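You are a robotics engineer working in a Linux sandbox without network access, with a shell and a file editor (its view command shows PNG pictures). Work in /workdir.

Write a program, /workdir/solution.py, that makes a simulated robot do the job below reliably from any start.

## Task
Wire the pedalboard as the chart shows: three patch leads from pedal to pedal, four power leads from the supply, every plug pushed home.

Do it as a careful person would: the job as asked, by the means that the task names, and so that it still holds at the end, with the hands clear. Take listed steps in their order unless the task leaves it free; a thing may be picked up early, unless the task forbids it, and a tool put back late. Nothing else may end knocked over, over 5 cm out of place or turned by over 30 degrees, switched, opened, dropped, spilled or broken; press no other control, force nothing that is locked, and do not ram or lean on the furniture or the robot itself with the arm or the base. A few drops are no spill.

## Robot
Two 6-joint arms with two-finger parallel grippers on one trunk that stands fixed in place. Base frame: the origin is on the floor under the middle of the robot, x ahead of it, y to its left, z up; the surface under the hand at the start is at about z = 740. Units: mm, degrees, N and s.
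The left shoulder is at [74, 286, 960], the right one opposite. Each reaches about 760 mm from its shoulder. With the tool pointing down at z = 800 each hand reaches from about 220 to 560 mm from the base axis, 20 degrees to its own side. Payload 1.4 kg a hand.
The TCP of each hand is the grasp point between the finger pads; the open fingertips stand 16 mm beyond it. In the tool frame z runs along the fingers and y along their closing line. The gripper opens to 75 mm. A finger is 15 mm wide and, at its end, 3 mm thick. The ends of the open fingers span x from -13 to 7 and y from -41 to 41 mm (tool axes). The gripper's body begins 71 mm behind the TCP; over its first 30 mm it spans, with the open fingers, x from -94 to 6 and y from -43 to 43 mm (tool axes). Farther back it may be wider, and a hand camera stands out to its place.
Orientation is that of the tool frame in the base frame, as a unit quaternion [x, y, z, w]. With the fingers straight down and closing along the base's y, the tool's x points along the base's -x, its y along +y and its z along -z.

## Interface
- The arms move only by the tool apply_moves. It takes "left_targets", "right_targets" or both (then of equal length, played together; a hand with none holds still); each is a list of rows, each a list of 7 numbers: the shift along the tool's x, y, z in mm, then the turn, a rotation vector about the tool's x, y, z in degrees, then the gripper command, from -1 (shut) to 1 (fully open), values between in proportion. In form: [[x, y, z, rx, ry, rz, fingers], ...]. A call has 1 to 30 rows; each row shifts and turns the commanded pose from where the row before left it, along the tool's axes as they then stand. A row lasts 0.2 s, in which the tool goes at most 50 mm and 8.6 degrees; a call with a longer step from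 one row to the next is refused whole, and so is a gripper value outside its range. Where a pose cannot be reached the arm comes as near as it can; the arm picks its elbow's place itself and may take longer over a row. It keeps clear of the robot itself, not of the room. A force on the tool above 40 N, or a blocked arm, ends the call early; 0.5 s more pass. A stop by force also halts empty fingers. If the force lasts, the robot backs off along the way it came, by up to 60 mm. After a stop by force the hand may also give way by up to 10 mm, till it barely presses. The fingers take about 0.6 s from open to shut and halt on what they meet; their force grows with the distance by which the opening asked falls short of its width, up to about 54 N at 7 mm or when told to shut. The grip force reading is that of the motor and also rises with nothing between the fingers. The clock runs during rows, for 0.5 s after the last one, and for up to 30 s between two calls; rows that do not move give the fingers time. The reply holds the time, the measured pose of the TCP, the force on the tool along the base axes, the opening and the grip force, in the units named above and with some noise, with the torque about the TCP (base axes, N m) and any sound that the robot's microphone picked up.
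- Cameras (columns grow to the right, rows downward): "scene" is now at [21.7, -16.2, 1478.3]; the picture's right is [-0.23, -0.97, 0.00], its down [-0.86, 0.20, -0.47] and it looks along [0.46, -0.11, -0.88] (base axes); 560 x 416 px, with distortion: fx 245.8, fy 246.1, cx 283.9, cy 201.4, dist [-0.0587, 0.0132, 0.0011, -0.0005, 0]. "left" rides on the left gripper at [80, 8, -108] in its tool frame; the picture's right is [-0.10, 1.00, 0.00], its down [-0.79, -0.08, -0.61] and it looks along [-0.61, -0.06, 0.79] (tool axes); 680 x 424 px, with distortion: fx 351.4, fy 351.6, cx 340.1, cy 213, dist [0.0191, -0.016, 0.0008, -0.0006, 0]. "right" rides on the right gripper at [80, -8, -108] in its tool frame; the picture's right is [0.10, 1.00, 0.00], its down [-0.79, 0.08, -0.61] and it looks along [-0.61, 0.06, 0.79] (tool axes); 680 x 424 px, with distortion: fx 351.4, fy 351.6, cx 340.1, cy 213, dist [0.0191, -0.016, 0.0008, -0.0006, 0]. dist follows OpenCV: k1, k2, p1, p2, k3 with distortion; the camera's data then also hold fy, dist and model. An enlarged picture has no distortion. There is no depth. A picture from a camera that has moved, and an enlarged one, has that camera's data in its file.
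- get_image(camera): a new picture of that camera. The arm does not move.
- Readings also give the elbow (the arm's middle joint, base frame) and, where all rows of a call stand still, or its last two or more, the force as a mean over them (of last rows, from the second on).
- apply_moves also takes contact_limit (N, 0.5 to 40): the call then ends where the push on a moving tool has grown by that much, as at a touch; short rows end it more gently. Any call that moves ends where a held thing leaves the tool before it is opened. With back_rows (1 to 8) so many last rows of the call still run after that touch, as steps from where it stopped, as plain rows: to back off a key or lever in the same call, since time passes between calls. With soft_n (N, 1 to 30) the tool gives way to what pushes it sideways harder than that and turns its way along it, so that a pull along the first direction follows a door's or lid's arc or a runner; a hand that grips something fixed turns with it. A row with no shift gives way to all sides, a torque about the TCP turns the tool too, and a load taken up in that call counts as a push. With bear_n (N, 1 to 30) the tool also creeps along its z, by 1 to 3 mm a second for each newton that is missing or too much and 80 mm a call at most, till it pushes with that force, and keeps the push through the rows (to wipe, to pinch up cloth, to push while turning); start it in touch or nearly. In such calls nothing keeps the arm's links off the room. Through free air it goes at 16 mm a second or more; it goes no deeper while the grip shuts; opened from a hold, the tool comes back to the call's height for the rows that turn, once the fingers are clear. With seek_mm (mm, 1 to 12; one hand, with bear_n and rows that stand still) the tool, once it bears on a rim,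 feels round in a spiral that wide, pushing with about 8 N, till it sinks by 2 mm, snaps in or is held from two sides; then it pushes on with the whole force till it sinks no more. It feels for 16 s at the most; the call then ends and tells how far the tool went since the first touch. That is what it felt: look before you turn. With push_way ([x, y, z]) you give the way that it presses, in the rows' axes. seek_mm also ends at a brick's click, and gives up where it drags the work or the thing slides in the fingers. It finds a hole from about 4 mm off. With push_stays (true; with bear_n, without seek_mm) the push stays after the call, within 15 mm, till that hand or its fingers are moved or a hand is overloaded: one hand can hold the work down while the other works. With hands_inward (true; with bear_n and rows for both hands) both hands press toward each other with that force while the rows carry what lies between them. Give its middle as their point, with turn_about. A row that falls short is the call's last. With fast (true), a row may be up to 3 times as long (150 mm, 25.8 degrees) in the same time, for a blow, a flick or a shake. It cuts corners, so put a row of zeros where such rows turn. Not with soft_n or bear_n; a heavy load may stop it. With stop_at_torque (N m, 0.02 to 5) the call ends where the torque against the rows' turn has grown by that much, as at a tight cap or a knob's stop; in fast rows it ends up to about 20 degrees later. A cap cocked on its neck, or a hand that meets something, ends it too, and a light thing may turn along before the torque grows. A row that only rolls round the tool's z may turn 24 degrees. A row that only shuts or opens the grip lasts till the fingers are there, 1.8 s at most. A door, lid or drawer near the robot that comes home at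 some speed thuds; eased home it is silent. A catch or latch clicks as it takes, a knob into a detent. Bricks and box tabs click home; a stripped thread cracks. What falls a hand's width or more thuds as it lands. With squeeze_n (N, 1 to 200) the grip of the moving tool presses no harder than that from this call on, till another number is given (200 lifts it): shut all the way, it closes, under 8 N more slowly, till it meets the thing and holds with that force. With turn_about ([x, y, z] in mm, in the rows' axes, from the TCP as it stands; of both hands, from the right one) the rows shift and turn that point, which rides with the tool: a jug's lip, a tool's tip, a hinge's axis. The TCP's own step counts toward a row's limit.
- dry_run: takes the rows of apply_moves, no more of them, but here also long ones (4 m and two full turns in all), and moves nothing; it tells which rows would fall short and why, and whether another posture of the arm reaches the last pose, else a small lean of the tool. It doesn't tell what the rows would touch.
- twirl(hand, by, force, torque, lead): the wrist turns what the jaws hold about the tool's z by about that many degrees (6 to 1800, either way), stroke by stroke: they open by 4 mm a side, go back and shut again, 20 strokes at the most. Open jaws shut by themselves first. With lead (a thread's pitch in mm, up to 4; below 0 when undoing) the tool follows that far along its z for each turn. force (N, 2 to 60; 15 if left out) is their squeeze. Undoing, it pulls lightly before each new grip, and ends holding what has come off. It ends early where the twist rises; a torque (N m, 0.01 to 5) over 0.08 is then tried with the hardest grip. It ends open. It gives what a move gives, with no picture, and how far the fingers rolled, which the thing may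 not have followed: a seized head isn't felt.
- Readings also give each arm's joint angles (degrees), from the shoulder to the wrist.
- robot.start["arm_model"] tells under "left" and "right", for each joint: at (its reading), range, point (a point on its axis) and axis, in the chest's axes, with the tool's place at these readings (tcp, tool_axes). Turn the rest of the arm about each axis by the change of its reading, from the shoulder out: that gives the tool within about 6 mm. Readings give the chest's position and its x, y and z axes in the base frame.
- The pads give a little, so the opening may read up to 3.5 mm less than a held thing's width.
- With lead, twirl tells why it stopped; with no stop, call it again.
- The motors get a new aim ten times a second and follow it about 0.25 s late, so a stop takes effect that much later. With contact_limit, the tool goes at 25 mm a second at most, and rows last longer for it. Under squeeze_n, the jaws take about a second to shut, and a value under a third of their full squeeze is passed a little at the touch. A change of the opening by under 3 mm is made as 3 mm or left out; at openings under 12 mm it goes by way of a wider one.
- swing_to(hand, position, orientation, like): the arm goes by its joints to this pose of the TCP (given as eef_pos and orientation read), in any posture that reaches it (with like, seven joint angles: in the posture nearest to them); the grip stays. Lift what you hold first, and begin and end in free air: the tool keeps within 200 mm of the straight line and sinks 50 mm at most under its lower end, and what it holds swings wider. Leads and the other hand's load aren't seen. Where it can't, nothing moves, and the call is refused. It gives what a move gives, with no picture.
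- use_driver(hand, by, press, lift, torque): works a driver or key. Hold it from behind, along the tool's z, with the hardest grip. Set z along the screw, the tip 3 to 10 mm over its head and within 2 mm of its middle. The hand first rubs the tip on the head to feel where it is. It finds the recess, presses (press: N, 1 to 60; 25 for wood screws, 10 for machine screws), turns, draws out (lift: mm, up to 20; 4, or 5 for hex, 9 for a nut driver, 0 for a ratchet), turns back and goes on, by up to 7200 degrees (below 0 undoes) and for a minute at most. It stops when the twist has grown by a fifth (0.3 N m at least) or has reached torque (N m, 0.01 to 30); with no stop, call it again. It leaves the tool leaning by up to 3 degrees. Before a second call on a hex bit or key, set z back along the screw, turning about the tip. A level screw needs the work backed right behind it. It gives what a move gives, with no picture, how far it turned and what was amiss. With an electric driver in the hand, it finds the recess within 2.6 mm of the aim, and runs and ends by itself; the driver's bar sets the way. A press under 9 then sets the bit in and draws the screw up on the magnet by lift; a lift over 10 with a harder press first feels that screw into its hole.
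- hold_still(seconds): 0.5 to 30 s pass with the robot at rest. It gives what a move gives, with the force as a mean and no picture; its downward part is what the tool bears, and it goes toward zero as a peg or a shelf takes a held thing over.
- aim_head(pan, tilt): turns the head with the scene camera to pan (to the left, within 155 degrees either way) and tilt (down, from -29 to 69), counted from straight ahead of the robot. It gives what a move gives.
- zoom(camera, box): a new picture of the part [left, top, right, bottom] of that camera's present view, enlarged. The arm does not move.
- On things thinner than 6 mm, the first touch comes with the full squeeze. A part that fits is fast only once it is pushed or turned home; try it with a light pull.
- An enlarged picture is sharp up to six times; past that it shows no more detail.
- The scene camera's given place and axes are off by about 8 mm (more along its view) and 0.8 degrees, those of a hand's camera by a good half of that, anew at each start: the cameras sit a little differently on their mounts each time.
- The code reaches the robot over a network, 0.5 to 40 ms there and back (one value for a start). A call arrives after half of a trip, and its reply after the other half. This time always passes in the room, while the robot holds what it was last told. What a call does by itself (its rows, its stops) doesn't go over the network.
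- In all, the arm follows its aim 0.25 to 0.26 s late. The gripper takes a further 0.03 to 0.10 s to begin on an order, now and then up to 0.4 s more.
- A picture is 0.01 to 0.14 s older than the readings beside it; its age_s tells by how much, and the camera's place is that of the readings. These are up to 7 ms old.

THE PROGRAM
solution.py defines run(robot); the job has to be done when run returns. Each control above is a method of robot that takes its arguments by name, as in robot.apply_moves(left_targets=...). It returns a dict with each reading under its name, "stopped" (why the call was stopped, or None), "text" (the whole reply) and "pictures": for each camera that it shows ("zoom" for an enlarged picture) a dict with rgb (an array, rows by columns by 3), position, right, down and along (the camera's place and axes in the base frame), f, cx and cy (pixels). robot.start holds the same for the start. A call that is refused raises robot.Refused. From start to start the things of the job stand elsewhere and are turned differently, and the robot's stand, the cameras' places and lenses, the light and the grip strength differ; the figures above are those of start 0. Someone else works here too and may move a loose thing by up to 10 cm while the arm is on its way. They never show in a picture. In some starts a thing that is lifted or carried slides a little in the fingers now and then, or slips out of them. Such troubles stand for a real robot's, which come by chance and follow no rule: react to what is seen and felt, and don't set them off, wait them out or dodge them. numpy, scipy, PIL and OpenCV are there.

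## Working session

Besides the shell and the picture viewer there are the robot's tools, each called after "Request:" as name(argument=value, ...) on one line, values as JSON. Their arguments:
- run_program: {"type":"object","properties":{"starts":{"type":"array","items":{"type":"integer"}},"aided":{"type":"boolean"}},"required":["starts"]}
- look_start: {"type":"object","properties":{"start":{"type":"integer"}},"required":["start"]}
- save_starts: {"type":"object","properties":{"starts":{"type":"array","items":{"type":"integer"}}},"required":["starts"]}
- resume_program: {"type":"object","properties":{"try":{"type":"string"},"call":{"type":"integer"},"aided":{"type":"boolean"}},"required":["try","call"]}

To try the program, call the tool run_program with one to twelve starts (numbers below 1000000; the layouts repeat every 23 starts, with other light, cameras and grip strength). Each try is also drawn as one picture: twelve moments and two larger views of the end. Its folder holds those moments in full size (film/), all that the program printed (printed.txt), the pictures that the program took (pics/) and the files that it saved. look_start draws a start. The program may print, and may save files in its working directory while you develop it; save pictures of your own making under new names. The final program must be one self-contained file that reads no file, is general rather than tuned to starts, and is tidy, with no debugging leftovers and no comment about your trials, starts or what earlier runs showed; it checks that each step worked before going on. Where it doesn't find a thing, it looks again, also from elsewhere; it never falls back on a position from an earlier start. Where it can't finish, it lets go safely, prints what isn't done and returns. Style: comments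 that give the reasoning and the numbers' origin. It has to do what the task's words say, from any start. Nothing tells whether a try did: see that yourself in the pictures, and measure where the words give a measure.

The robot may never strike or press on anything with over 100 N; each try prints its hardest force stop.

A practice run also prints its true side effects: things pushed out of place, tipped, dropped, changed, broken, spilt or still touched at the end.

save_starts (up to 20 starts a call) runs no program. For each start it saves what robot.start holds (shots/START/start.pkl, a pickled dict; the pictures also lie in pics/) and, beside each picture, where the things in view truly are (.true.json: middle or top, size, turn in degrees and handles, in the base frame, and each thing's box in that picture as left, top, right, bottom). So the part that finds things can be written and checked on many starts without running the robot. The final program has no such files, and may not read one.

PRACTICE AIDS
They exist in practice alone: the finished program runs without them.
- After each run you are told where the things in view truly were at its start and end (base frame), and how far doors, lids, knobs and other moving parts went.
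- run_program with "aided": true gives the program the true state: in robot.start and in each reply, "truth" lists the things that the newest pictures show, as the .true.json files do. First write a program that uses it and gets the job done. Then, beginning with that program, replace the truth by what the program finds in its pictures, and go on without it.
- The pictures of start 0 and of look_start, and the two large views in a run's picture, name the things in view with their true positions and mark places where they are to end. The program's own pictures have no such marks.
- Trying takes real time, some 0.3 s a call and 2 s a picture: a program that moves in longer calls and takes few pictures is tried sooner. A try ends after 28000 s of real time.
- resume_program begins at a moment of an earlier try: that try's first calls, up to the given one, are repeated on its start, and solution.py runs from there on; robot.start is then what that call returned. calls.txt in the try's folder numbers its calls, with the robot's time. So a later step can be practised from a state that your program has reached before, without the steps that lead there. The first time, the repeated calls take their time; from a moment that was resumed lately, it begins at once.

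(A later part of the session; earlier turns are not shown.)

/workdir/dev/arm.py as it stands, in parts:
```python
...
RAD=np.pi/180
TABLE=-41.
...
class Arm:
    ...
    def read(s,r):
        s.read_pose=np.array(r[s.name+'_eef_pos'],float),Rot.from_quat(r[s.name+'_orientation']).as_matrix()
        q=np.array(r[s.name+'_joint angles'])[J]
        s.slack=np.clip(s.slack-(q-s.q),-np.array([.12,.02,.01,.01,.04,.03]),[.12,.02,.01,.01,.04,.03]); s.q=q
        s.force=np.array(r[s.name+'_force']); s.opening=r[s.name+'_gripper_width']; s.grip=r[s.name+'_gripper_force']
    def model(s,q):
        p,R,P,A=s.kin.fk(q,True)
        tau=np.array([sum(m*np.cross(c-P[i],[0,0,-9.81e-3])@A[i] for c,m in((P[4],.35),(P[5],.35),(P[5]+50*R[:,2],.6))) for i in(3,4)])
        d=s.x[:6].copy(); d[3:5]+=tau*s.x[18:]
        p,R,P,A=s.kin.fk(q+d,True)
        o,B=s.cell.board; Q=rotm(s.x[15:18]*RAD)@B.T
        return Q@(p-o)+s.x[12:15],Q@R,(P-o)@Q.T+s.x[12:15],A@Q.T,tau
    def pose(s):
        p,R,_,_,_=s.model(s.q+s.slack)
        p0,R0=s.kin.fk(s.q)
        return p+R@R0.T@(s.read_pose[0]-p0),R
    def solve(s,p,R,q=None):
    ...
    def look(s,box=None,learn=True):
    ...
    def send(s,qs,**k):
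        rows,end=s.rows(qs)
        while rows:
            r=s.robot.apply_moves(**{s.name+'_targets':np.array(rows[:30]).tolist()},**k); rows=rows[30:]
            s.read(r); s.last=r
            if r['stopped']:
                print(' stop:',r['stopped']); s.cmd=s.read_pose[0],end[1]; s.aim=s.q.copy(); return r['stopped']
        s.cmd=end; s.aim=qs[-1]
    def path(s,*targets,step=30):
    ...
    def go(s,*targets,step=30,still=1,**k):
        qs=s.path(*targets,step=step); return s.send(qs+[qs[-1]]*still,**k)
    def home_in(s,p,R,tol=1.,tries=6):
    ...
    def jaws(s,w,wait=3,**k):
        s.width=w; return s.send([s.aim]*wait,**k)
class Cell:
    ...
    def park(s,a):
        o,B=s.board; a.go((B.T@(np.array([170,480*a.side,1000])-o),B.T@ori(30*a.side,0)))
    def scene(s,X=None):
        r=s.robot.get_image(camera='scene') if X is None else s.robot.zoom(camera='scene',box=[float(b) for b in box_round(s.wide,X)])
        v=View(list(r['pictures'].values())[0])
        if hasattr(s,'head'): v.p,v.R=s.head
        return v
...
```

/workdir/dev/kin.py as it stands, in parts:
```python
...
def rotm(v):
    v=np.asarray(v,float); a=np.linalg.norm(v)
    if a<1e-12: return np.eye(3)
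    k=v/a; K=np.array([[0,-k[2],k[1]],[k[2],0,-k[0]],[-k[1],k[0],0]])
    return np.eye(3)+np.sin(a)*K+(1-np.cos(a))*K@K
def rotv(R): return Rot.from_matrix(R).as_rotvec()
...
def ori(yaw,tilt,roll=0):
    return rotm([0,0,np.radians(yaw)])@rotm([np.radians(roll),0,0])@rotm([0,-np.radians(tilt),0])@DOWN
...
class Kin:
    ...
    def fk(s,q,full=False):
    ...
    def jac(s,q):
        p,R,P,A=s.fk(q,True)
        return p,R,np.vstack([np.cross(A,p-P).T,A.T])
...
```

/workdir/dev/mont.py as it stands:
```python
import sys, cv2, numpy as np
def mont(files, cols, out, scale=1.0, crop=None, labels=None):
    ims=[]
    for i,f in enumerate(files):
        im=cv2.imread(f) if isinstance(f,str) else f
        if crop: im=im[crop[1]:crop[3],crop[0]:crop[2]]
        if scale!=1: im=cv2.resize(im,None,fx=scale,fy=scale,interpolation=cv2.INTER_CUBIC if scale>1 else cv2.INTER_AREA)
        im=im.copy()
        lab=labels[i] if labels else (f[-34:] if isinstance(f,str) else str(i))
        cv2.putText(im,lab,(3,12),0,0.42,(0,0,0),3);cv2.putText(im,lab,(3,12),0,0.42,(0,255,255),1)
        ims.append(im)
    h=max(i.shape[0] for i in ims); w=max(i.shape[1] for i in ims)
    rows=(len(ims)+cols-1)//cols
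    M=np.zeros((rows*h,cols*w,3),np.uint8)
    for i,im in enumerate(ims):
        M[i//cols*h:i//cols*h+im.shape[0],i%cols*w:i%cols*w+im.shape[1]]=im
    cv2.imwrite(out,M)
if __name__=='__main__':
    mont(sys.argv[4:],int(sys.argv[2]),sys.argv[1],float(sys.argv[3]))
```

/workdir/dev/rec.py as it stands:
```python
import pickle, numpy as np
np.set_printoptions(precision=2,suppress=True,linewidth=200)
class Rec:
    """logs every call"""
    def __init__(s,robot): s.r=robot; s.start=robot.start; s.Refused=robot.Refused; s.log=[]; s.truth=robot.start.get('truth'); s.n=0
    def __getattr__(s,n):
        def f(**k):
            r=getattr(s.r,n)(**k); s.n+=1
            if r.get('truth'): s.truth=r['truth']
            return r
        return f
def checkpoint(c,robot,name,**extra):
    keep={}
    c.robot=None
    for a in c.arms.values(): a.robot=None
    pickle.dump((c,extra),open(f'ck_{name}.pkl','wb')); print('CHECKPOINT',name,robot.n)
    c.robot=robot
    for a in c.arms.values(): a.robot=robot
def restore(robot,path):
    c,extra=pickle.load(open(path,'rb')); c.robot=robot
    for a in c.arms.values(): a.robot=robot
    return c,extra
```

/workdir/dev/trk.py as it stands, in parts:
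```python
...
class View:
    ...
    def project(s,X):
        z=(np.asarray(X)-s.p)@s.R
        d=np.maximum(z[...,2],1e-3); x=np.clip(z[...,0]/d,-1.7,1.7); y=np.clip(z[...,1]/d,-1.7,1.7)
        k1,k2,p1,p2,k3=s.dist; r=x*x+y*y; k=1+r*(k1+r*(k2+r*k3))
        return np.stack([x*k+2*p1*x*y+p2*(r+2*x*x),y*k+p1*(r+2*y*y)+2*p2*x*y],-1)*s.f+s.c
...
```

```bash
cd /workdir; P=runs/012_start0/pics; ls $P; python3 dev/mont.py dev/m1.png 2 1 $(ls $P/*zoom.png | head -4); cat dev/lib.py | head -40; python3 -c "
import json
d=json.load(open('shots/0/pics/000_scene.true.json')) if __import__('os').path.exists('shots/0/pics/000_scene.true.json') else None
print(d)
" | cut -c1-2500; ls shots/0 shots/0/pics
```

```text
058_zoom.json
058_zoom.png
065_right.json
065_right.png
066_zoom.json
066_zoom.png
067_left.json
067_left.png
068_zoom.json
068_zoom.png
070_right.json
070_right.png
071_zoom.json
071_zoom.png
072_left.json
072_left.png
073_zoom.json
073_zoom.png
076_right.json
076_right.png
077_zoom.json
077_zoom.png
078_left.json
078_left.png
079_zoom.json
079_zoom.png
081_right.json
081_right.png
082_zoom.json
082_zoom.png
083_left.json
083_left.png
084_zoom.json
084_zoom.png
import numpy as np, cv2, pickle, time, os
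from kin import *
def pose(r,h): return np.array(r[h+'_eef_pos'],float), Rot.from_quat(r[h+'_orientation']).as_matrix()
def rows_to(p0,R0,p1,R1,g,step=40,astep=8):
    rv=rotv(R0.T@R1)
    n=int(max(1,np.ceil(np.linalg.norm(p1-p0)/step),np.ceil(np.degrees(np.linalg.norm(rv))/astep)))
    rows=[];R=R0
    for i in range(n):
        rows.append([*(R.T@((p1-p0)/n)),*np.degrees(rv/n),g]); R=R@rotm(rv/n)
    return [[float(x) for x in r] for r in rows]
class Bot:
    def __init__(s,robot):
        s.robot=robot; s.r=robot.start
        s.cmd={h:pose(s.r,h) for h in('left','right')}; s.g={'left':1,'right':1}
        s.log=[]; s.log.append(('start',robot.start))
    def go(s,h,p,R=None,g=None,step=40,still=0,quiet=False,**k):
        p=np.array(p,float)
        if R is None: R=s.cmd[h][1]
        if g is not None: s.g[h]=g
        rows=rows_to(*s.cmd[h],p,R,s.g[h],step)+[[0,0,0,0,0,0,s.g[h]]]*still
        while rows:
            r=s.r=s.robot.apply_moves(**{h+'_targets':rows[:30]},**k); rows=rows[30:]
            if r['stopped']: break
        s.cmd[h]=(p,R)
        q,Q=pose(r,h)
        if not quiet: print('go',h,p.round(1),'err',(q-p).round(1),np.degrees(rotv(Q@R.T)).round(1),'F',r[h+'_force'],'w',r[h+'_gripper_width'],r[h+'_gripper_force'],'q',r[h+'_joint angles'],r['t'],r['stopped'] or '')
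        if r['stopped']: print(r['text'].split('\nt:')[0] if '\nt:' in r['text'] else r['text'])
        return r
    def pic(s,cam,box=None,tag=''):
        r=s.robot.get_image(camera=cam) if box is None else s.robot.zoom(camera=cam,box=[float(b) for b in box])
        s.log.append((tag or cam,dict(r,cam=cam,reading=s.r)))
        return r
    def save(s): pickle.dump(s.log,open('log.pkl','wb'))
{'time_s': 0.0, 'things': [{'name': 'orange patch lead', 'centre': [298.0, 83.0, 743.0], 'corners': [[285.0, 12.0, 747.0], [285.0, 12.0, 747.0], [312.0, 154.0, 747.0], [312.0, 154.0, 747.0]], 'top_z': 747.0, 'box': [217, 244, 251, 251]}, {'name': 'orange patch plug', 'centre': [319.0, 184.0, 746.0], 'size': [13.0, 13.0, 66.0], 'yaw': -54.0, 'tilt': 90, 'foot_top_z': [740.0, 753.0], 'box': [185, 245, 200, 250]}, {'name': 'orange patch plug', 'centre': [281.0, -19.0, 747.0], 'size': [13.0, 13.0, 66.0], 'yaw': 136.0, 'tilt': 91, 'foot_top_z': [740.0, 754.0], 'box': [251, 242, 272, 248]}, {'name': 'orange patch lead', 'centre': [313.0, -253.0, 743.0], 'corners': [[319.0, -182.0, 747.0], [308.0, -325.0, 747.0], [308.0, -325.0, 747.0], [319.0, -182.0, 747.0]], 'top_z': 747.0, 'box': [309, 216, 350, 225]}, {'name': 'orange patch plug', 'centre': [321.0, -151.0, 746.0], 'size': [13.0, 13.0, 66.0], 'yaw': -164.0, 'tilt': 90, 'foot_top_z': [740.0, 753.0], 'box': [289, 221, 309, 227]}, {'name': 'orange patch plug', 'centre': [305.0, -356.0, 746.0], 'size': [13.0, 13.0, 66.0], 'yaw': -164.0, 'tilt': 90, 'foot_top_z': [740.0, 753.0], 'box': [349, 214, 369, 218]}, {'name': 'blue patch lead', 'centre': [276.0, 11.0, 743.0], 'corners': [[275.0, 162.0, 747.0], [278.0, -135.0, 747.0], [278.0, -135.0, 747.0], [275.0, 162.0, 747.0]], 'top_z': 747.0, 'box': [204, 235, 297, 261]}, {'name': 'blue patch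 plug', 'centre': [274.0, 193.0, 746.0], 'size': [13.0, 13.0, 66.0], 'yaw': 168.0, 'tilt': 90, 'foot_top_z': [740.0, 753.0], 'box': [183, 258, 205, 266]}, {'name': 'blue patch plug', 'centre': [278.0, -166.0, 746.0], 'size': [13.0, 13.0, 66.0], 'yaw': -165.0, 'tilt': 90, 'foot_top_z': [740.0, 753.0], 'box': [297, 232, 317, 240]}, {'name': 'black power lead', 'centre': [356.0, 87.0, 742.0], 'corners': [[370.0, 221.0, 745.0], [342.0, -47.0, 745.0], [342.0, -47.0, 745.0], [370.0, 221.0, 745.0]], 'top_z': 745.0, 'box': [184, 223, 266, 238]}, {'name': 'black power plug', 'centre': [372.0, 238.0, 745.0], 'size': [10.0, 10.0, 40.0], 'yaw': -176.0, 'tilt': 90, 'foot_top_z': [740.0, 750.0], 'box': [172, 234, 184, 238]}, {'name': 'black power plug', 'centre': [340.0, -64.0, 745.0], 'size': [10.0, 10.0, 40.0], 'yaw': -176.0, 'tilt': 90, 'foot_top_z': [740.0, 750.0], 'box': [266, 223, 278, 227]}, {'name': 'white power lead', 'centre': [441.0, -301.0, 742.0], 'corners': [[442.0, -209.0, 745.0], [440.0, -392.0, 745.0], [440.0, -392.0, 745.0], [442.0, -209.0, 745.0]], 'top_z': 745.0, 'box': [307,
shots/0:
pics
start.pkl

shots/0/pics:
000_left.json
000_left.png
000_left.true.json
000_right.json
000_right.png
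000_right.true.json
000_scene.json
000_scene.png
000_scene.true.json
```

View /workdir/dev/m1.png

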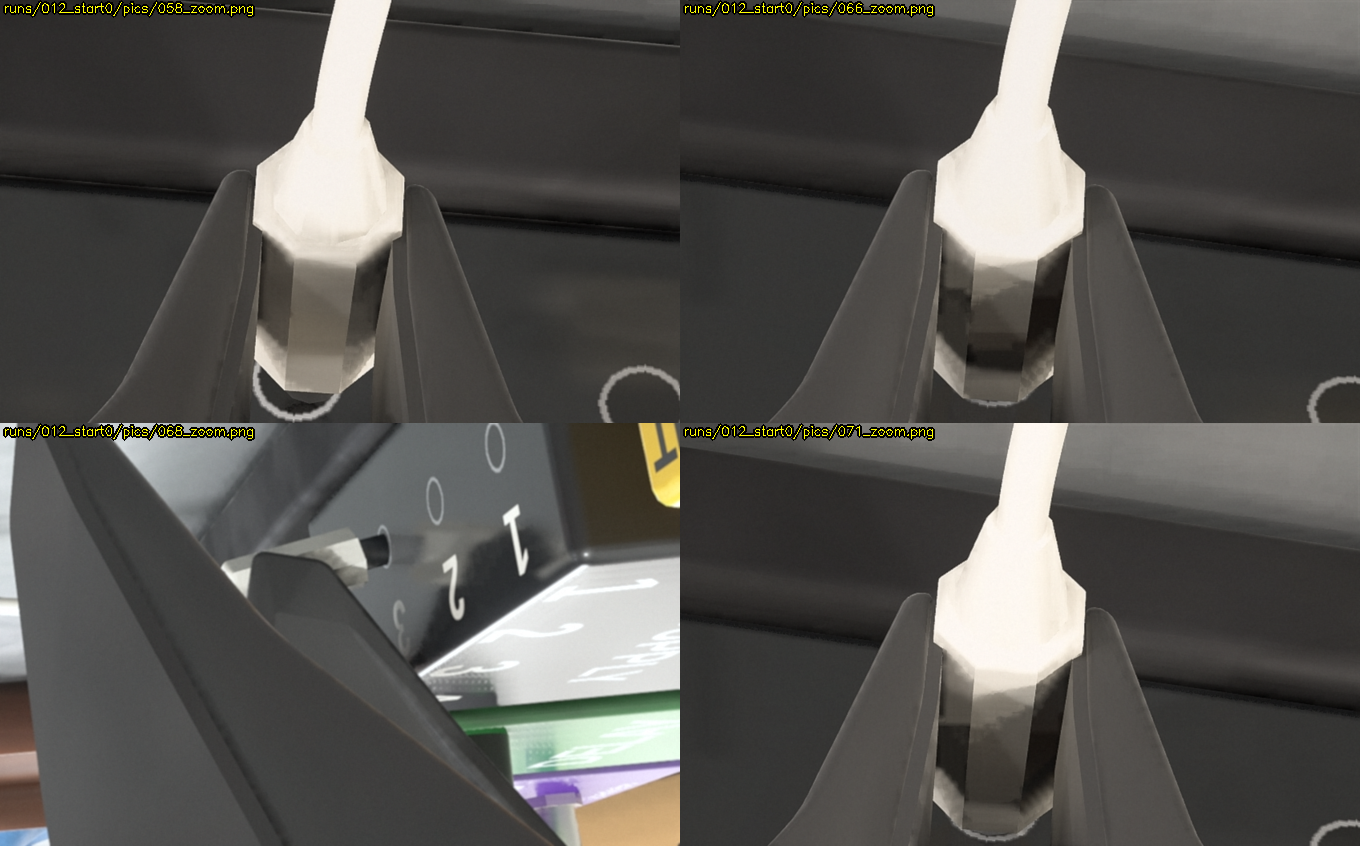

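```bash
cd /workdir; cat > solution.py <<'EOF'
import sys; sys.path.insert(0,'/workdir/dev')
from arm import *
from rec import *
def tb(P):
    o,B=np.array([514.5,-115.2,781]),rotm([0,0,2.95*RAD]); return (np.array(P)-o)@B
def say(r): return [l for l in r['text'].split('\n') if not l.startswith(('left','right','t:','chest','head'))]
def run(robot):
    robot=Rec(robot); c,ex=restore(robot,'/workdir/runs/010_start0/ck_pre.pkl'); robot.n=44; tip=ex['tip']
    a=c.arms['right']; l=c.arms['left']
    def show(name='white'):
        print('   T',robot.n,[(t['name'][-4:],tb(t['centre']).round(1).tolist(),t.get('tilt')) for t in robot.truth if name in t['name'] and t['centre'][1]<-80 and 'plug' in t['name']])
    S=np.array([0,-15.7,-1.5]); R=ori(0,30); log=[]
    def where():
        p,Q=a.pose(); _,_,Jm=a.kin.jac(a.q); F=np.array(a.last.get('right_mean force',a.force)); W=np.r_[F,np.array(a.last['right_ft_torque'])*1000]; tau=Jm.T@W/1000
        log.append((a.q.copy(),a.aim.copy(),tau,W))
        print('tip',(p+Q@tip).round(1),'rot',(rotv(Q@R.T)/RAD).round(1),'F',F.round(1),'dq',(a.aim-a.q).round(1),'lag',np.linalg.norm(a.cmd[0]-a.read_pose[0]).round(),say(a.last))
    def side():
        a.look(learn=False); a.look([270,130,390,205],learn=False); show()
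        v=l.look(learn=False); uv=v.project(a.pose()[0]+[10,0,0]); z=l.look([uv[0]-57,uv[1]-35,uv[0]+57,uv[1]+35],learn=False)
    T=S-R@tip
    a.home_in(T+[-2,0,0],R,tol=.7); where()
    K=np.array([80,80,80,10,10,10])*RAD
    for F in (.5,1,2,3,4,5,6,7,8,9,10,11,12,13,14,16,18,20):
        p,Q=a.pose(); x=p+Q@tip
        g=np.r_[x[0]+1,S[1:]] if F<3 else x+[1,0,0]
        goal=a.solve(g-R@tip,R,a.q)[0]
        _,_,P,A,_=a.model(goal); Jp=np.cross(A,g-P)/1000
        want=goal+Jp@[F,0,0]/K
        a.send([want]*3); print(F,end=' '); where()
        if a.last['stopped']: break
        if F in(6,10): side()
    side()
    pickle.dump(log,open('log.pkl','wb'))
EOF
```

```text
(no output)
```

Request:
resume_program(try="010_start0", call=44, aided=true)

```text
start 0: the program ran to its end; ended at 82 s after 28 calls; force stops 0; side effects: pb power b a is still touched; picture: runs/013_start0/film.png
truly, at the start (base frame, mm): orange patch lead middle [298.0, 83.0, 743.0]; orange patch plug middle [319.0, 184.0, 746.0], turned -54.0 degrees; orange patch plug middle [281.0, -19.0, 747.0], turned 136.0 degrees; orange patch lead middle [313.0, -253.0, 743.0]; orange patch plug middle [321.0, -151.0, 746.0], turned -164.0 degrees; orange patch plug middle [305.0, -356.0, 746.0], turned -164.0 degrees; blue patch lead middle [276.0, 11.0, 743.0]; blue patch plug middle [274.0, 193.0, 746.0], turned 168.0 degrees; blue patch plug middle [278.0, -166.0, 746.0], turned -165.0 degrees; black power lead middle [356.0, 87.0, 742.0]; black power plug middle [372.0, 238.0, 745.0], turned -176.0 degrees; black power plug middle [340.0, -64.0, 745.0], turned -176.0 degrees; white power lead middle [441.0, -301.0, 742.0]; white power plug middle [442.0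, -192.0, 745.0], turned -167.0 degrees; white power plug middle [440.0, -410.0, 745.0], turned -169.0 degrees; white power lead middle [459.0, 19.0, 742.0]
truly, at the end (base frame, mm): orange patch lead middle [298.0, 83.0, 743.0]; orange patch plug middle [319.0, 184.0, 746.0], turned -54.0 degrees; orange patch plug middle [281.0, -19.0, 747.0], turned 136.0 degrees; orange patch lead middle [313.0, -253.0, 743.0]; orange patch plug middle [321.0, -151.0, 746.0], turned -164.0 degrees; orange patch plug middle [305.0, -356.0, 746.0], turned -164.0 degrees; blue patch lead middle [276.0, 11.0, 743.0]; blue patch plug middle [274.0, 193.0, 746.0], turned 168.0 degrees; blue patch plug middle [278.0, -166.0, 746.0], turned -165.0 degrees; black power lead middle [356.0, 87.0, 742.0]; black power plug middle [372.0, 238.0, 745.0], turned -176.0 degrees; black power plug middle [340.0, -64.0, 745.0], turned -176.0 degrees; white power lead middle [425.0, -184.0, 761.0]; white power plug middle [498.0, -131.0, 782.0], turned -166.0 degrees; white power plug middle [399.0, -285.0, 746.0], turned -179.0 degrees; white power lead middle [459.0, 19.0, 742.0]
 home 2 [-0.2  0.6 -0.1]
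tip [ -2.2 -15.1  -1.6] rot [-0.1  0.1 -0. ] F [ 0.4  0.5 -0.8] dq [-0.3 -0.1 -0.2 -0.3 -0.4 -0.3] lag 3.0 []
0.5 tip [ -1.6 -15.1  -1.4] rot [-0.1 -0.  -0. ] F [-1.6 -0.8  0.1] dq [-0.2  0.  -0.3 -0.6  0.1 -0.1] lag 5.0 []
1 tip [  0.4 -14.5  -0.3] rot [ 0.1 -0.5 -0. ] F [-1.8 -0.2 -0.5] dq [-0.2  0.  -0.6 -0.6  0.2 -0.1] lag 7.0 []
2 tip [  0.9 -14.8  -0.5] rot [-0.1 -0.5 -0.1] F [-3.4 -1.5 -0.6] dq [-0.4  0.1 -0.9 -2.1  0.2 -0.2] lag 17.0 []
3 tip [  2.5 -15.5  -0.5] rot [-0.3 -0.5 -0.2] F [-4.9 -1.6 -0.8] dq [-0.3 -0.4 -1.2 -3.2  0.3 -0.1] lag 25.0 []
4 tip [  3.4 -16.   -0.4] rot [-0.2 -0.5 -0.2] F [-5.1 -0.7 -0.8] dq [-0.5 -0.4 -1.6 -4.4  0.8 -0.1] lag 35.0 []
5 tip [  4.5 -15.8   0.1] rot [-0.3 -0.5 -0.1] F [-5.6 -0.6 -1. ] dq [-0.7 -0.5 -1.7 -6.   0.9 -0.1] lag 43.0 []
6 tip [  5.3 -16.1   0.1] rot [-0.3 -0.5 -0.2] F [-8.2 -1.5 -0.9] dq [-0.7 -0.6 -2.2 -7.   1.3 -0.1] lag 52.0 []
   T 55 [('plug', [-19.3, -14.8, 1.0], 87), ('plug', [-124.1, -163.6, -35.0], 90)]
7 tip [  5.9 -16.2   0.1] rot [-0.1 -0.3 -0.1] F [-8.7 -0.8 -0.1] dq [-0.8 -0.7 -2.4 -8.6  1.9 -0.1] lag 61.0 []
8 tip [  6.3 -15.8   0.2] rot [-0.2 -0.4  0. ] F [-7.4 -0.4 -0.2] dq [-1.  -0.7 -2.8 -9.7  2.1 -0. ] lag 69.0 []
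9 tip [  7.  -16.    0.4] rot [-0.1 -0.5  0. ] F [-10.7  -1.3  -0.5] dq [ -1.   -0.8  -3.  -10.9   2.4  -0. ] lag 78.0 []
10 tip [  8.  -16.3   0.7] rot [-0.2 -0.4  0.1] F [-12.2  -1.2  -1. ] dq [ -1.1  -1.1  -3.1 -12.4   2.8   0.2] lag 87.0 []
   T 63 [('plug', [-18.3, -14.9, 1.0], 87), ('plug', [-124.1, -163.6, -35.0], 90)]
11 tip [  8.4 -16.2   0.7] rot [-0.1 -0.4  0. ] F [-10.8  -0.3  -0.2] dq [ -1.2  -1.1  -3.6 -13.6   3.1  -0. ] lag 96.0 []
12 tip [  8.8 -16.1   0.8] rot [-0.1 -0.5  0. ] F [-14.2  -2.2  -1.4] dq [ -1.3  -1.1  -3.9 -14.9   3.4   0.1] lag 105.0 []
 stop: stopped in row 3 (right hand): the arm was blocked; the commanded pose is now the measured one
13 tip [  5.7 -16.4  -0.9] rot [-0.4  0.4  0.3] F [-14.7  -1.7  -1.5] dq [0. 0. 0. 0. 0. 0.] lag 0.0 ['stops so far: 1', 'stopped in row 3 (right hand): the arm was blocked; the commanded pose is now the measured one']
   T 70 [('plug', [-17.3, -14.9, 1.0], 87), ('plug', [-124.1, -163.6, -35.0], 90)]
```

```bash
cd /workdir; python3 - <<'EOF'
s=open('solution.py').read()
s=s.replace("(np.array(P)-o)@B","(np.array(P)-o)@B+[3.3,0,0]")
s=s.replace("for F in (.5,1,2,3,4,5,6,7,8,9,10,11,12,13,14,16,18,20):","for F in (1,2,4,7,10,12,14,16,18,20,22,24,26,28,30):")
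s=s.replace("a.send([want]*3); print","k={} if F<11 else dict(bear_n=min(30,F-2),push_way=(a.cmd[1].T@rotm([0,0,2.95*RAD])@EX).tolist(),push_stays=True)\n        a.send([want]*3,**k); print")
s=s.replace("if F in(6,10): side()","if F in(10,14,18,22,26): side()")
s=s.replace("'lag',","'tq',(tau/K).round(1),'lag',").replace("    K=np.array([80,80,80,10,10,10])*RAD\n","").replace("def run(robot):","K=np.array([80,80,80,10,10,10])*RAD\ndef run(robot):")
open('solution.py','w').write(s)
EOF
```

```text
(no output)
```

Request:
resume_program(try="010_start0", call=44, aided=true)

```text
start 0: the program ran to its end; ended at 75 s after 22 calls; force stops 0; side effects: pb power b a is still touched; picture: runs/014_start0/film.png
truly, at the start (base frame, mm): orange patch lead middle [298.0, 83.0, 743.0]; orange patch plug middle [319.0, 184.0, 746.0], turned -54.0 degrees; orange patch plug middle [281.0, -19.0, 747.0], turned 136.0 degrees; orange patch lead middle [313.0, -253.0, 743.0]; orange patch plug middle [321.0, -151.0, 746.0], turned -164.0 degrees; orange patch plug middle [305.0, -356.0, 746.0], turned -164.0 degrees; blue patch lead middle [276.0, 11.0, 743.0]; blue patch plug middle [274.0, 193.0, 746.0], turned 168.0 degrees; blue patch plug middle [278.0, -166.0, 746.0], turned -165.0 degrees; black power lead middle [356.0, 87.0, 742.0]; black power plug middle [372.0, 238.0, 745.0], turned -176.0 degrees; black power plug middle [340.0, -64.0, 745.0], turned -176.0 degrees; white power lead middle [441.0, -301.0, 742.0]; white power plug middle [442.0, -192.0, 745.0], turned -167.0 degrees; white power plug middle [440.0, -410.0, 745.0], turned -169.0 degrees; white power lead middle [459.0, 19.0, 742.0]
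truly, at the end (base frame, mm): orange patch lead middle [298.0, 83.0, 743.0]; orange patch plug middle [319.0, 184.0, 746.0], turned -54.0 degrees; orange patch plug middle [281.0, -19.0, 747.0], turned 136.0 degrees; orange patch lead middle [313.0, -253.0, 743.0]; orange patch plug middle [321.0, -151.0, 746.0], turned -164.0 degrees; orange patch plug middle [305.0, -356.0, 746.0], turned -164.0 degrees; blue patch lead middle [276.0, 11.0, 743.0]; blue patch plug middle [274.0, 193.0, 746.0], turned 168.0 degrees; blue patch plug middle [278.0, -166.0, 746.0], turned -165.0 degrees; black power lead middle [356.0, 87.0, 742.0]; black power plug middle [372.0, 238.0, 745.0], turned -176.0 degrees; black power plug middle [340.0, -64.0, 745.0], turned -176.0 degrees; white power lead middle [428.0, -183.0, 762.0]; white power plug middle [501.0, -131.0, 782.0], turned -161.0 degrees; white power plug middle [400.0, -284.0, 746.0], turned 179.0 degrees; white power lead middle [459.0, 19.0, 742.0]
 home 2 [-0.2  0.6 -0.1]
tip [ -2.2 -15.1  -1.6] rot [-0.1  0.1 -0. ] F [ 0.4  0.5 -0.8] dq [-0.3 -0.1 -0.2 -0.3 -0.4 -0.3] tq [ 0.1  0.2  0.  -0.2 -0.3  0.1] lag 3.0 []
1 tip [  0.4 -13.9  -0.5] rot [ 0.2 -0.7 -0. ] F [-2.4 -1.   0. ] dq [-0.2 -0.1 -0.4 -0.5  0.1 -0.1] tq [-0.   0.3  0.7  3.3  0.  -0.2] lag 7.0 []
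2 tip [  2.  -15.4  -0.6] rot [-0.2 -0.4 -0. ] F [-2.9 -0.6 -0.6] dq [-0.3 -0.2 -0.7 -2.2  0.2 -0. ] tq [ 0.2  0.6  1.   4.6 -0.5 -0.3] lag 16.0 []
4 tip [  2.7 -15.3  -0.3] rot [-0.2 -0.5 -0.2] F [-4.7 -1.5 -2.1] dq [-0.5 -0.2 -1.7 -4.5  0.7 -0.3] tq [ 0.2  1.2  1.8  7.4 -0.7 -0.5] lag 35.0 []
7 tip [  5.7 -15.6  -0.1] rot [-0.3 -0.9 -0.1] F [-7.9 -0.8 -0.2] dq [-0.8 -0.8 -2.4 -7.9  1.5  0. ] tq [ 0.7  1.   2.1 10.4 -1.9  0.2] lag 59.0 []
10 tip [  8.5 -15.8   0.6] rot [-0.4 -0.9 -0.3] F [-13.8  -2.3  -0. ] dq [ -1.2  -1.1  -3.1 -12.    2.3  -0.2] tq [ 0.9  1.6  3.7 18.  -2.7 -0.3] lag 85.0 []
   T 53 [('plug', [-14.0, -14.9, 1.0], 88), ('plug', [-120.8, -163.6, -35.0], 90)]
12 tip [ 12.6 -15.9   0.7] rot [-0.5 -0.9 -0.3] F [-15.8  -2.2  -0.4] dq [ -1.3  -1.6  -3.1 -14.9   2.8  -0.1] tq [ 1.2  1.9  4.2 20.6 -3.2 -0.3] lag 102.0 ['heard: snap']
14 tip [ 13.4 -16.    1.1] rot [-0.8 -0.2 -0.2] F [-17.8  -2.    1.7] dq [ -1.7  -1.7  -3.5 -18.6   3.3  -0.2] tq [ 1.4  1.4  4.2 21.8 -3.6  0. ] lag 121.0 []
   T 59 [('plug', [-11.0, -15.1, 1.0], 87), ('plug', [-119.7, -162.7, -35.0], 90)]
 stop: stopped in row 3 (right hand): the arm was blocked; the commanded pose is now the measured one
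16 tip [  9.  -15.7  -1.4] rot [-0.9  1.3  0.2] F [-19.4  -1.8   0.9] dq [0. 0. 0. 0. 0. 0.] tq [ 1.8  1.9  4.8 24.8 -4.7 -0.5] lag 0.0 ['stops so far: 1', 'stopped in row 3 (right hand): the arm was blocked; the commanded pose is now the measured one']
   T 64 [('plug', [-11.0, -15.1, 1.0], 86), ('plug', [-119.7, -162.7, -35.0], 90)]
```

```bash
cd /workdir; python3 - <<'EOF'
import sys; sys.path.insert(0,'dev')
from arm import *
import pickle
np.set_printoptions(precision=1,suppress=True,linewidth=200)
k=Kin(pickle.load(open('shots/0/start.pkl','rb')),'right')
for n in ('011','013','014'):
    L=pickle.load(open(f'runs/{n}_start0/log.pkl','rb'))
    for q,aim,tau,W in L[-4:-1]:
        p,R=k.fk(q); p1,R1=k.fk(aim); print(n,np.linalg.norm(p-p1).round(),(p1-p),np.linalg.norm(rotv(R1@R.T))/RAD,aim-q,q)
EOF
cat runs/014_start0/calls.txt | tail -24
```

```text
011 79.0 [63.7 -6.1 46.6] 15.065741901596923 [-1.7 -1.4 -3.1 -9.3  5.  -0.3] [ 22.   35.4 101.8  15.3  97.7  19.1]
011 88.0 [70.2 -7.3 52.7] 16.840590651762184 [ -1.9  -1.7  -3.4 -10.4   5.5  -0.2] [ 22.   35.4 101.5  15.8  97.8  19. ]
011 101.0 [79.1 -8.5 61.8] 19.29128643204976 [ -2.1  -1.9  -3.8 -12.1   6.2  -0.2] [ 21.9  35.4 101.   16.5  98.1  19. ]
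013 87.0 [69.7  8.7 51. ] 16.98856204068719 [ -1.1  -1.1  -3.1 -12.4   2.8   0.2] [ 22.   36.6 102.5  11.9  97.2  18.4]
013 96.0 [76.9  9.1 57.4] 18.709117029706935 [ -1.2  -1.1  -3.6 -13.6   3.1  -0. ] [ 21.9  36.6 102.5  11.9  97.1  18.5]
013 105.0 [82.9  9.4 63.2] 20.365692390238102 [ -1.3  -1.1  -3.9 -14.9   3.4   0.1] [ 21.9  36.6 102.4  11.9  97.1  18.4]
014 86.0 [68.3  8.9 50.8] 16.522223023511916 [ -1.2  -1.1  -3.1 -12.    2.3  -0.2] [ 22.2  36.5 102.9  11.3  97.8  18.8]
014 102.0 [79.   9.5 63.2] 19.99906371492715 [ -1.3  -1.6  -3.1 -14.9   2.8  -0.1] [ 22.   37.2 101.5  12.   97.8  18.6]
014 121.0 [94.2  9.4 76. ] 24.180116361978875 [ -1.7  -1.7  -3.5 -18.6   3.3  -0.2] [ 22.   37.7 100.2  13.5  97.8  18.5]
43 63.2 s get_image
44 63.4 s zoom
45 64.3 s apply_moves
46 65.3 s apply_moves
47 66.4 s apply_moves
48 67.6 s apply_moves
49 68.7 s apply_moves
50 69.9 s apply_moves
51 71.0 s apply_moves
52 71.0 s get_image
53 71.1 s zoom
54 71.1 s get_image
55 71.2 s zoom
56 72.3 s apply_moves
57 73.5 s apply_moves
58 73.5 s get_image
59 73.6 s zoom
60 73.6 s get_image
61 73.7 s zoom
62 75.3 s apply_moves
63 75.3 s get_image
64 75.4 s zoom
65 75.4 s get_image
66 75.5 s zoom
```

```bash
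cd /workdir; python3 - <<'EOF'
s=open('solution.py').read()
i=s.index("    for F in (1,2,4")
s=s[:i]+'''    B=rotm([0,0,2.95*RAD])
    for F in (1,2,4,7,9):
        p,Q=a.pose(); x=p+Q@tip
        g=np.r_[x[0]+1,S[1:]] if F<3 else x+[1,0,0]
        goal=a.solve(g-R@tip,R,a.q)[0]
        _,_,P,A,_=a.model(goal); Jp=np.cross(A,g-P)/1000
        want=goal+Jp@[F,0,0]/K
        a.send([want]*3); print(F,end=' '); where()
    way=a.cmd[0]-a.read_pose[0]; way/=np.linalg.norm(way); Rc=a.cmd[1]; R0=a.read_pose[1]
    for i in range(22):
        e=rotv(R0@a.read_pose[1].T); rv=Rc.T@e/RAD/3
        F=-np.array(a.last.get('right_mean force',a.force))@way
        r=a.last=robot.apply_moves(right_targets=[[0,0,0,*rv,-1]]*3+[[0,0,0,0,0,0,-1]]*2,bear_n=min(30,10+i),push_way=(Rc.T@way).tolist(),push_stays=True); a.read(r)
        Rc=rotm(e)@Rc; print(i,r['t'],end=' '); where()
        if r['stopped']: break
    side()
'''
open('solution.py','w').write(s)
EOF
```

```text
(no output)
```

Request:
resume_program(try="010_start0", call=44, aided=true)

```text
start 0: the program ran to its end; ended at 78 s after 15 calls; force stops 0; side effects: pb power b a is still touched; picture: runs/015_start0/film.png
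truly, at the start (base frame, mm): orange patch lead middle [298.0, 83.0, 743.0]; orange patch plug middle [319.0, 184.0, 746.0], turned -54.0 degrees; orange patch plug middle [281.0, -19.0, 747.0], turned 136.0 degrees; orange patch lead middle [313.0, -253.0, 743.0]; orange patch plug middle [321.0, -151.0, 746.0], turned -164.0 degrees; orange patch plug middle [305.0, -356.0, 746.0], turned -164.0 degrees; blue patch lead middle [276.0, 11.0, 743.0]; blue patch plug middle [274.0, 193.0, 746.0], turned 168.0 degrees; blue patch plug middle [278.0, -166.0, 746.0], turned -165.0 degrees; black power lead middle [356.0, 87.0, 742.0]; black power plug middle [372.0, 238.0, 745.0], turned -176.0 degrees; black power plug middle [340.0, -64.0, 745.0], turned -176.0 degrees; white power lead middle [441.0, -301.0, 742.0]; white power plug middle [442.0, -192.0, 745.0], turned -167.0 degrees; white power plug middle [440.0, -410.0, 745.0], turned -169.0 degrees; white power lead middle [459.0, 19.0, 742.0]
truly, at the end (base frame, mm): orange patch lead middle [298.0, 83.0, 743.0]; orange patch plug middle [319.0, 184.0, 746.0], turned -54.0 degrees; orange patch plug middle [281.0, -19.0, 747.0], turned 136.0 degrees; orange patch lead middle [313.0, -253.0, 743.0]; orange patch plug middle [321.0, -151.0, 746.0], turned -164.0 degrees; orange patch plug middle [305.0, -356.0, 746.0], turned -164.0 degrees; blue patch lead middle [276.0, 11.0, 743.0]; blue patch plug middle [274.0, 193.0, 746.0], turned 168.0 degrees; blue patch plug middle [278.0, -166.0, 746.0], turned -165.0 degrees; black power lead middle [356.0, 87.0, 742.0]; black power plug middle [372.0, 238.0, 745.0], turned -176.0 degrees; black power plug middle [340.0, -64.0, 745.0], turned -176.0 degrees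; white power lead middle [426.0, -184.0, 762.0]; white power plug middle [499.0, -131.0, 782.0], turned -156.0 degrees; white power plug middle [399.0, -285.0, 746.0], turned -179.0 degrees; white power lead middle [459.0, 19.0, 742.0]
 home 2 [-0.2  0.6 -0.1]
tip [ -2.2 -15.1  -1.6] rot [-0.1  0.1 -0. ] F [ 0.4  0.5 -0.8] dq [-0.3 -0.1 -0.2 -0.3 -0.4 -0.3] tq [ 0.1  0.2  0.  -0.2 -0.3  0.1] lag 3.0 []
1 tip [ -0.4 -14.8  -1.3] rot [ 0.1 -0.5  0.1] F [-1.2 -0.6 -0.2] dq [-0.2 -0.1 -0.5 -0.6  0.1 -0. ] tq [-0.   0.2  0.4  2.1  0.2 -0.2] lag 8.0 []
2 tip [  1.5 -15.7  -1.2] rot [-0.1 -0.4  0. ] F [-1.6  0.2 -0.5] dq [-0.3 -0.3 -0.6 -2.2  0.3  0. ] tq [ 0.3  0.4  0.5  2.5 -0.6 -0.2] lag 16.0 []
4 tip [  2.3 -15.4  -0.9] rot [-0.3 -0.4 -0.1] F [-5.  -1.5 -2.6] dq [-0.6 -0.3 -1.5 -4.7  0.7 -0.1] tq [ 0.2  1.5  2.   8.3 -0.9 -0.6] lag 35.0 []
7 tip [  5.7 -15.7  -0.8] rot [-0.1 -1.  -0.3] F [-9.3 -1.3 -0.4] dq [-0.7 -0.8 -2.4 -7.7  1.6 -0.1] tq [ 0.7  1.2  2.6 12.2 -1.9  0.1] lag 59.0 []
9 tip [  7.7 -15.9  -0.2] rot [-0.3 -1.  -0.1] F [-11.9  -1.5  -0.3] dq [ -1.1  -0.8  -3.1 -10.5   2.    0. ] tq [ 0.9  1.5  3.2 15.5 -2.7 -0.1] lag 77.0 []
0 72.5 tip [  8.1 -15.9  -0.1] rot [-1.1  0.8  0. ] F [-14.1  -2.7  -0.7] dq [ -1.   -1.8  -0.5 -14.    2.1   0.2] tq [ 0.8  2.   4.  19.7 -2.6 -0.3] lag 76.0 []
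1 74.1 tip [  8.9 -16.2   0.2] rot [-0.9  1.4  0.1] F [-15.4  -2.2  -0. ] dq [ -0.9  -2.3   0.7 -15.3   2.5   0.1] tq [ 1.1  1.8  4.1 20.6 -3.1 -0.2] lag 75.0 []
2 75.6 tip [  9.6 -16.    0.1] rot [-1.2  2.1  0.4] F [-17.   -2.6   0.7] dq [ -0.8  -2.8   1.9 -16.6   2.7   0.6] tq [ 1.2  1.7  4.3 22.1 -3.5 -0. ] lag 74.0 []
3 77.7 tip [  6.5 -16.5  -1.8] rot [-1.5  3.5  0.7] F [-20.3  -3.9   1.5] dq [ -0.9  -3.3   2.9 -18.5   3.    0.8] tq [ 1.3  2.1  5.2 27.8 -3.5 -1. ] lag 77.0 ['stops so far: 1', 'stopped in row 5 (right hand): the arm was blocked; the commanded pose is now the measured one']
   T 57 [('plug', [-13.0, -15.0, 1.0], 85), ('plug', [-120.8, -163.6, -35.0], 90)]
```

```bash
cd /workdir; cut -c1-260 runs/015_start0/printed.txt | sed 's/dq \[[^]]*\]//'
```

```text
 home 2 [-0.2  0.6 -0.1]
tip [ -2.2 -15.1  -1.6] rot [-0.1  0.1 -0. ] F [ 0.4  0.5 -0.8]  tq [ 0.1  0.2  0.  -0.2 -0.3  0.1] lag 3.0 []
1 tip [ -0.4 -14.8  -1.3] rot [ 0.1 -0.5  0.1] F [-1.2 -0.6 -0.2]  tq [-0.   0.2  0.4  2.1  0.2 -0.2] lag 8.0 []
2 tip [  1.5 -15.7  -1.2] rot [-0.1 -0.4  0. ] F [-1.6  0.2 -0.5]  tq [ 0.3  0.4  0.5  2.5 -0.6 -0.2] lag 16.0 []
4 tip [  2.3 -15.4  -0.9] rot [-0.3 -0.4 -0.1] F [-5.  -1.5 -2.6]  tq [ 0.2  1.5  2.   8.3 -0.9 -0.6] lag 35.0 []
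7 tip [  5.7 -15.7  -0.8] rot [-0.1 -1.  -0.3] F [-9.3 -1.3 -0.4]  tq [ 0.7  1.2  2.6 12.2 -1.9  0.1] lag 59.0 []
9 tip [  7.7 -15.9  -0.2] rot [-0.3 -1.  -0.1] F [-11.9  -1.5  -0.3]  tq [ 0.9  1.5  3.2 15.5 -2.7 -0.1] lag 77.0 []
0 72.5 tip [  8.1 -15.9  -0.1] rot [-1.1  0.8  0. ] F [-14.1  -2.7  -0.7]  tq [ 0.8  2.   4.  19.7 -2.6 -0.3] lag 76.0 []
1 74.1 tip [  8.9 -16.2   0.2] rot [-0.9  1.4  0.1] F [-15.4  -2.2  -0. ]  tq [ 1.1  1.8  4.1 20.6 -3.1 -0.2] lag 75.0 []
2 75.6 tip [  9.6 -16.    0.1] rot [-1.2  2.1  0.4] F [-17.   -2.6   0.7]  tq [ 1.2  1.7  4.3 22.1 -3.5 -0. ] lag 74.0 []
3 77.7 tip [  6.5 -16.5  -1.8] rot [-1.5  3.5  0.7] F [-20.3  -3.9   1.5]  tq [ 1.3  2.1  5.2 27.8 -3.5 -1. ] lag 77.0 ['stops so far: 1', 'stopped in row 5 (right hand): the arm was blocked; the commanded pose is now th
   T 57 [('plug', [-13.0, -15.0, 1.0], 85), ('plug', [-120.8, -163.6, -35.0], 90)]
```

```bash
cd /workdir; python3 - <<'EOF'
s=open('solution.py').read()
i=s.index("    way=a.cmd[0]")
s=s[:i]+'''    def cmd(F):
        return goal+Jp@[F,0,0]/K
    for top in (13,16,20,25,30):
        t0=a.last['t']; Fs=list(np.arange(9,top,3.))+[top]*3+list(np.arange(top,6,-5.))+[6,6]
        a.send([cmd(F) for F in Fs]); print(top,len(Fs),round(a.last['t']-t0,1),end=' '); where(); side()
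        if a.last['stopped']: break
'''
open('solution.py','w').write(s)
EOF
```

```text
(no output)
```

Request:
resume_program(try="010_start0", call=44, aided=true)

```text
start 0: the program ran to its end; ended at 83 s after 27 calls; force stops 0; side effects: pb power b a is still touched; picture: runs/016_start0/film.png
truly, at the start (base frame, mm): orange patch lead middle [298.0, 83.0, 743.0]; orange patch plug middle [319.0, 184.0, 746.0], turned -54.0 degrees; orange patch plug middle [281.0, -19.0, 747.0], turned 136.0 degrees; orange patch lead middle [313.0, -253.0, 743.0]; orange patch plug middle [321.0, -151.0, 746.0], turned -164.0 degrees; orange patch plug middle [305.0, -356.0, 746.0], turned -164.0 degrees; blue patch lead middle [276.0, 11.0, 743.0]; blue patch plug middle [274.0, 193.0, 746.0], turned 168.0 degrees; blue patch plug middle [278.0, -166.0, 746.0], turned -165.0 degrees; black power lead middle [356.0, 87.0, 742.0]; black power plug middle [372.0, 238.0, 745.0], turned -176.0 degrees; black power plug middle [340.0, -64.0, 745.0], turned -176.0 degrees; white power lead middle [441.0, -301.0, 742.0]; white power plug middle [442.0, -192.0, 745.0], turned -167.0 degrees; white power plug middle [440.0, -410.0, 745.0], turned -169.0 degrees; white power lead middle [459.0, 19.0, 742.0]
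truly, at the end (base frame, mm): orange patch lead middle [298.0, 83.0, 743.0]; orange patch plug middle [319.0, 184.0, 746.0], turned -54.0 degrees; orange patch plug middle [281.0, -19.0, 747.0], turned 136.0 degrees; orange patch lead middle [313.0, -253.0, 743.0]; orange patch plug middle [321.0, -151.0, 746.0], turned -164.0 degrees; orange patch plug middle [305.0, -356.0, 746.0], turned -164.0 degrees; blue patch lead middle [276.0, 11.0, 743.0]; blue patch plug middle [274.0, 193.0, 746.0], turned 168.0 degrees; blue patch plug middle [278.0, -166.0, 746.0], turned -165.0 degrees; black power lead middle [356.0, 87.0, 742.0]; black power plug middle [372.0, 238.0, 745.0], turned -176.0 degrees; black power plug middle [340.0, -64.0, 745.0], turned -176.0 degrees; white power lead middle [428.0, -183.0, 761.0]; white power plug middle [501.0, -131.0, 781.0], turned -169.0 degrees; white power plug middle [400.0, -284.0, 746.0], turned 179.0 degrees; white power lead middle [459.0, 19.0, 742.0]
 home 2 [-0.2  0.6 -0.1]
tip [ -2.2 -15.1  -1.6] rot [-0.1  0.1 -0. ] F [ 0.4  0.5 -0.8] dq [-0.3 -0.1 -0.2 -0.3 -0.4 -0.3] tq [ 0.1  0.2  0.  -0.2 -0.3  0.1] lag 3.0 []
1 tip [  0.4 -13.9  -0.5] rot [ 0.2 -0.7 -0. ] F [-2.4 -1.   0. ] dq [-0.2 -0.1 -0.4 -0.5  0.1 -0.1] tq [-0.   0.3  0.7  3.3  0.  -0.2] lag 7.0 []
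2 tip [  2.  -15.5  -0.7] rot [-0.2 -0.4 -0.1] F [-4.5 -1.3 -0.2] dq [-0.3 -0.2 -0.7 -2.2  0.2 -0.1] tq [ 0.2  0.6  1.3  6.  -0.4 -0.3] lag 16.0 []
4 tip [  3.  -15.4  -0.3] rot [-0.3 -0.5 -0.1] F [-5.3 -1.6 -2.2] dq [-0.6 -0.3 -1.6 -4.5  0.7 -0.1] tq [ 0.2  1.4  2.   8.6 -0.8 -0.5] lag 34.0 []
7 tip [  5.7 -15.7  -0.2] rot [-0.2 -0.8 -0.3] F [-8.6 -1.   0.2] dq [-0.7 -0.8 -2.4 -8.   1.6 -0.1] tq [ 0.7  0.9  2.2 11.  -1.9  0.1] lag 59.0 []
9 tip [  7.6 -15.8   0.3] rot [-0.3 -1.  -0.2] F [-12.5  -1.8  -0.5] dq [ -1.1  -0.8  -3.3 -10.3   2.   -0.1] tq [ 0.9  1.6  3.4 16.4 -2.6 -0.2] lag 77.0 []
13 9 2.5 tip [  9.5 -16.1   0.1] rot [-0.1 -1.  -0.2] F [-5.   0.3 -0.6] dq [-0.6 -0.8 -2.  -6.5  1.4  0. ] tq [ 0.7  0.8  1.4  6.6 -1.9 -0. ] lag 50.0 ['heard: snap']
   T 54 [('plug', [-12.0, -15.0, 1.0], 88), ('plug', [-120.8, -163.6, -35.0], 90)]
16 10 3.2 tip [ 10.9 -15.9   0.2] rot [-0.1 -1.3 -0.2] F [-2.   0.5 -2.2] dq [-0.6 -0.8 -2.1 -6.1  1.2  0. ] tq [ 0.4  1.   1.   4.1 -1.3 -0.2] lag 49.0 []
   T 59 [('plug', [-11.0, -15.1, 0.0], 88), ('plug', [-119.7, -162.7, -35.0], 90)]
20 12 3.5 tip [ 10.8 -16.1   0. ] rot [-0.2 -1.3 -0.1] F [-4.1  0.6 -2.4] dq [-0.6 -0.8 -2.1 -6.1  1.3  0.1] tq [ 0.7  1.3  1.5  6.5 -2.1 -0.1] lag 49.0 []
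   T 64 [('plug', [-11.0, -15.1, 0.0], 88), ('plug', [-119.7, -162.7, -35.0], 90)]
 stop: stopped in row 10 (right hand): the arm was blocked; the commanded pose is now the measured one
25 15 2.6 tip [  9.1 -15.8  -1.4] rot [-0. -1.  0.] F [-0.2 -0.3 -3.1] dq [0. 0. 0. 0. 0. 0.] tq [-0.1  1.1  0.8  2.5  0.  -0.3] lag 0.0 ['stops so far: 1', 'stopped in row 10 (right hand): the arm was blocked; the commanded pose is now the measured one']
   T 69 [('plug', [-11.0, -15.1, 0.0], 88), ('plug', [-119.7, -162.7, -35.0], 90)]
```

```bash
cd /workdir; cat > solution.py <<'EOF'
import sys; sys.path.insert(0,'/workdir/dev')
from arm import *
from rec import *
def tb(P):
    o,B=np.array([514.5,-115.2,781]),rotm([0,0,2.95*RAD]); return (np.array(P)-o)@B+[3.3,0,0]
def say(r): return [l for l in r['text'].split('\n') if not l.startswith(('left','right','t:','chest','head'))]
K=np.array([80,80,80,10,10,10])*RAD
LAG=np.array([.25,.38,.2,.3,.3,.25])
def run(robot):
    robot=Rec(robot); c,_=restore(robot,'/workdir/runs/009_start0/ck_cal.pkl'); robot.n=23
    a=c.arms['right']; l=c.arms['left']; data=[]
    c.park(l)
    for name,P,Q,sy,front,tipl,back in(('orange',[321,-151,746.5],[305,-356,746.5],-168,3,30,23),('black',[340,-64,745],[372,238,745],-45,10.5,9.5,20),('blue',[278,-166,746.5],[274,193,746.5],-106,3,30,23)):
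        def truth():
            t=min([t for t in robot.truth if name in t['name'] and 'plug' in t['name']],key=lambda t:np.linalg.norm(tb(t['centre'])-a.pose()[0]))
            return tb(t['centre']).round(1),t.get('tilt')
        def pics(tag,X=None):
            v=a.look()
            if X is None: box=[270,130,390,205]
            else: uv=v.project(X); box=[uv[0]-85,uv[1]-53,uv[0]+85,uv[1]+53]
            z=a.look(box,learn=False); data.append((name,tag,v,z,a.pose(),truth(),a.opening)); print(name,tag,truth())
        P=tb(P); Q=tb(Q); d=(P-Q)/np.linalg.norm(P-Q); yaw=np.degrees(np.arctan2(d[1],d[0]))
        F=P+d*front; R=ori(yaw,30); T=F-d*back; T[2]=TABLE+18.5
        a.width=26; a.go((a.pose()[0]*[1,1,0]+[0,0,110],a.pose()[1]),(T+[0,0,120],R),(T+[0,0,40],R),still=2); pics('hover',P)
        a.go((T+[0,0,6],R)); a.home_in(T,R); pics('down')
        a.jaws(0,5); p,R=a.pose(); print('grip',a.opening,a.grip,p-T); pics('shut')
        tip=R.T@(F+d*tipl-p); tip[1]=0
        a.go((T+[0,0,60],R)); pics('lift')
        S=np.array([0,sy,-1.5]); R=ori(0,30); T=S-R@tip
        a.go((T+[-30,0,40],R)); pics('stage')
        a.go((T+[-8,0,0],R)); a.look(); a.home_in(T+[-3,0,0],R,tol=.7); pics('pre')
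        checkpoint(c,robot,name,tip=tip)
        def where(tag):
            p,Q=a.pose(); print(tag,'tip',(p+Q@tip).round(1),'rot',(rotv(Q@R.T)/RAD).round(1),'F',a.force,say(a.last)); return p+Q@tip
        def want(g,F):
            goal=a.solve(g-R@tip,R,a.q)[0]; _,_,P,A,_=a.model(goal)
            return goal+np.cross(A,g-P)@[F,0,0]/1000/K
        w=want(S+[2,0,0],0); w+=LAG*np.tanh((w-a.q)/.12); a.send([w,w]); x=where('touch')
        for F in (2,3,3,4,4,6,6,8,8):
            a.send([want(x+[2,0,0],F)]*2); x=where(F)
        pics('in')
        if x[0]>3:
            for top in (12,15,18,21,24):
                g=x+[1,0,0]; a.send([want(g,F) for F in list(np.arange(10,top,4.))+[top]*3+list(np.arange(top-5,6,-5.))+[6,6]]); x=where(top)
                if a.last['stopped'] or 'snap' in a.last['text']: break
        p,Q=a.pose(); a.send([a.q+(a.aim-a.q)*.5,a.q,a.q]); where('slack'); a.send([a.q,a.q]); pics('home')
        a.jaws(21,4); pics('open'); p,Q=a.pose(); a.go((p+[-10,0,40],Q)); pics('off',np.array([-15,sy,0]))
        pickle.dump(data,open('data.pkl','wb'))
    c.park(a); c.scene(np.array([[-300,-330,-41],[-300,60,-41],[50,-330,30],[50,60,30]]))
EOF
```

```text
(no output)
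```

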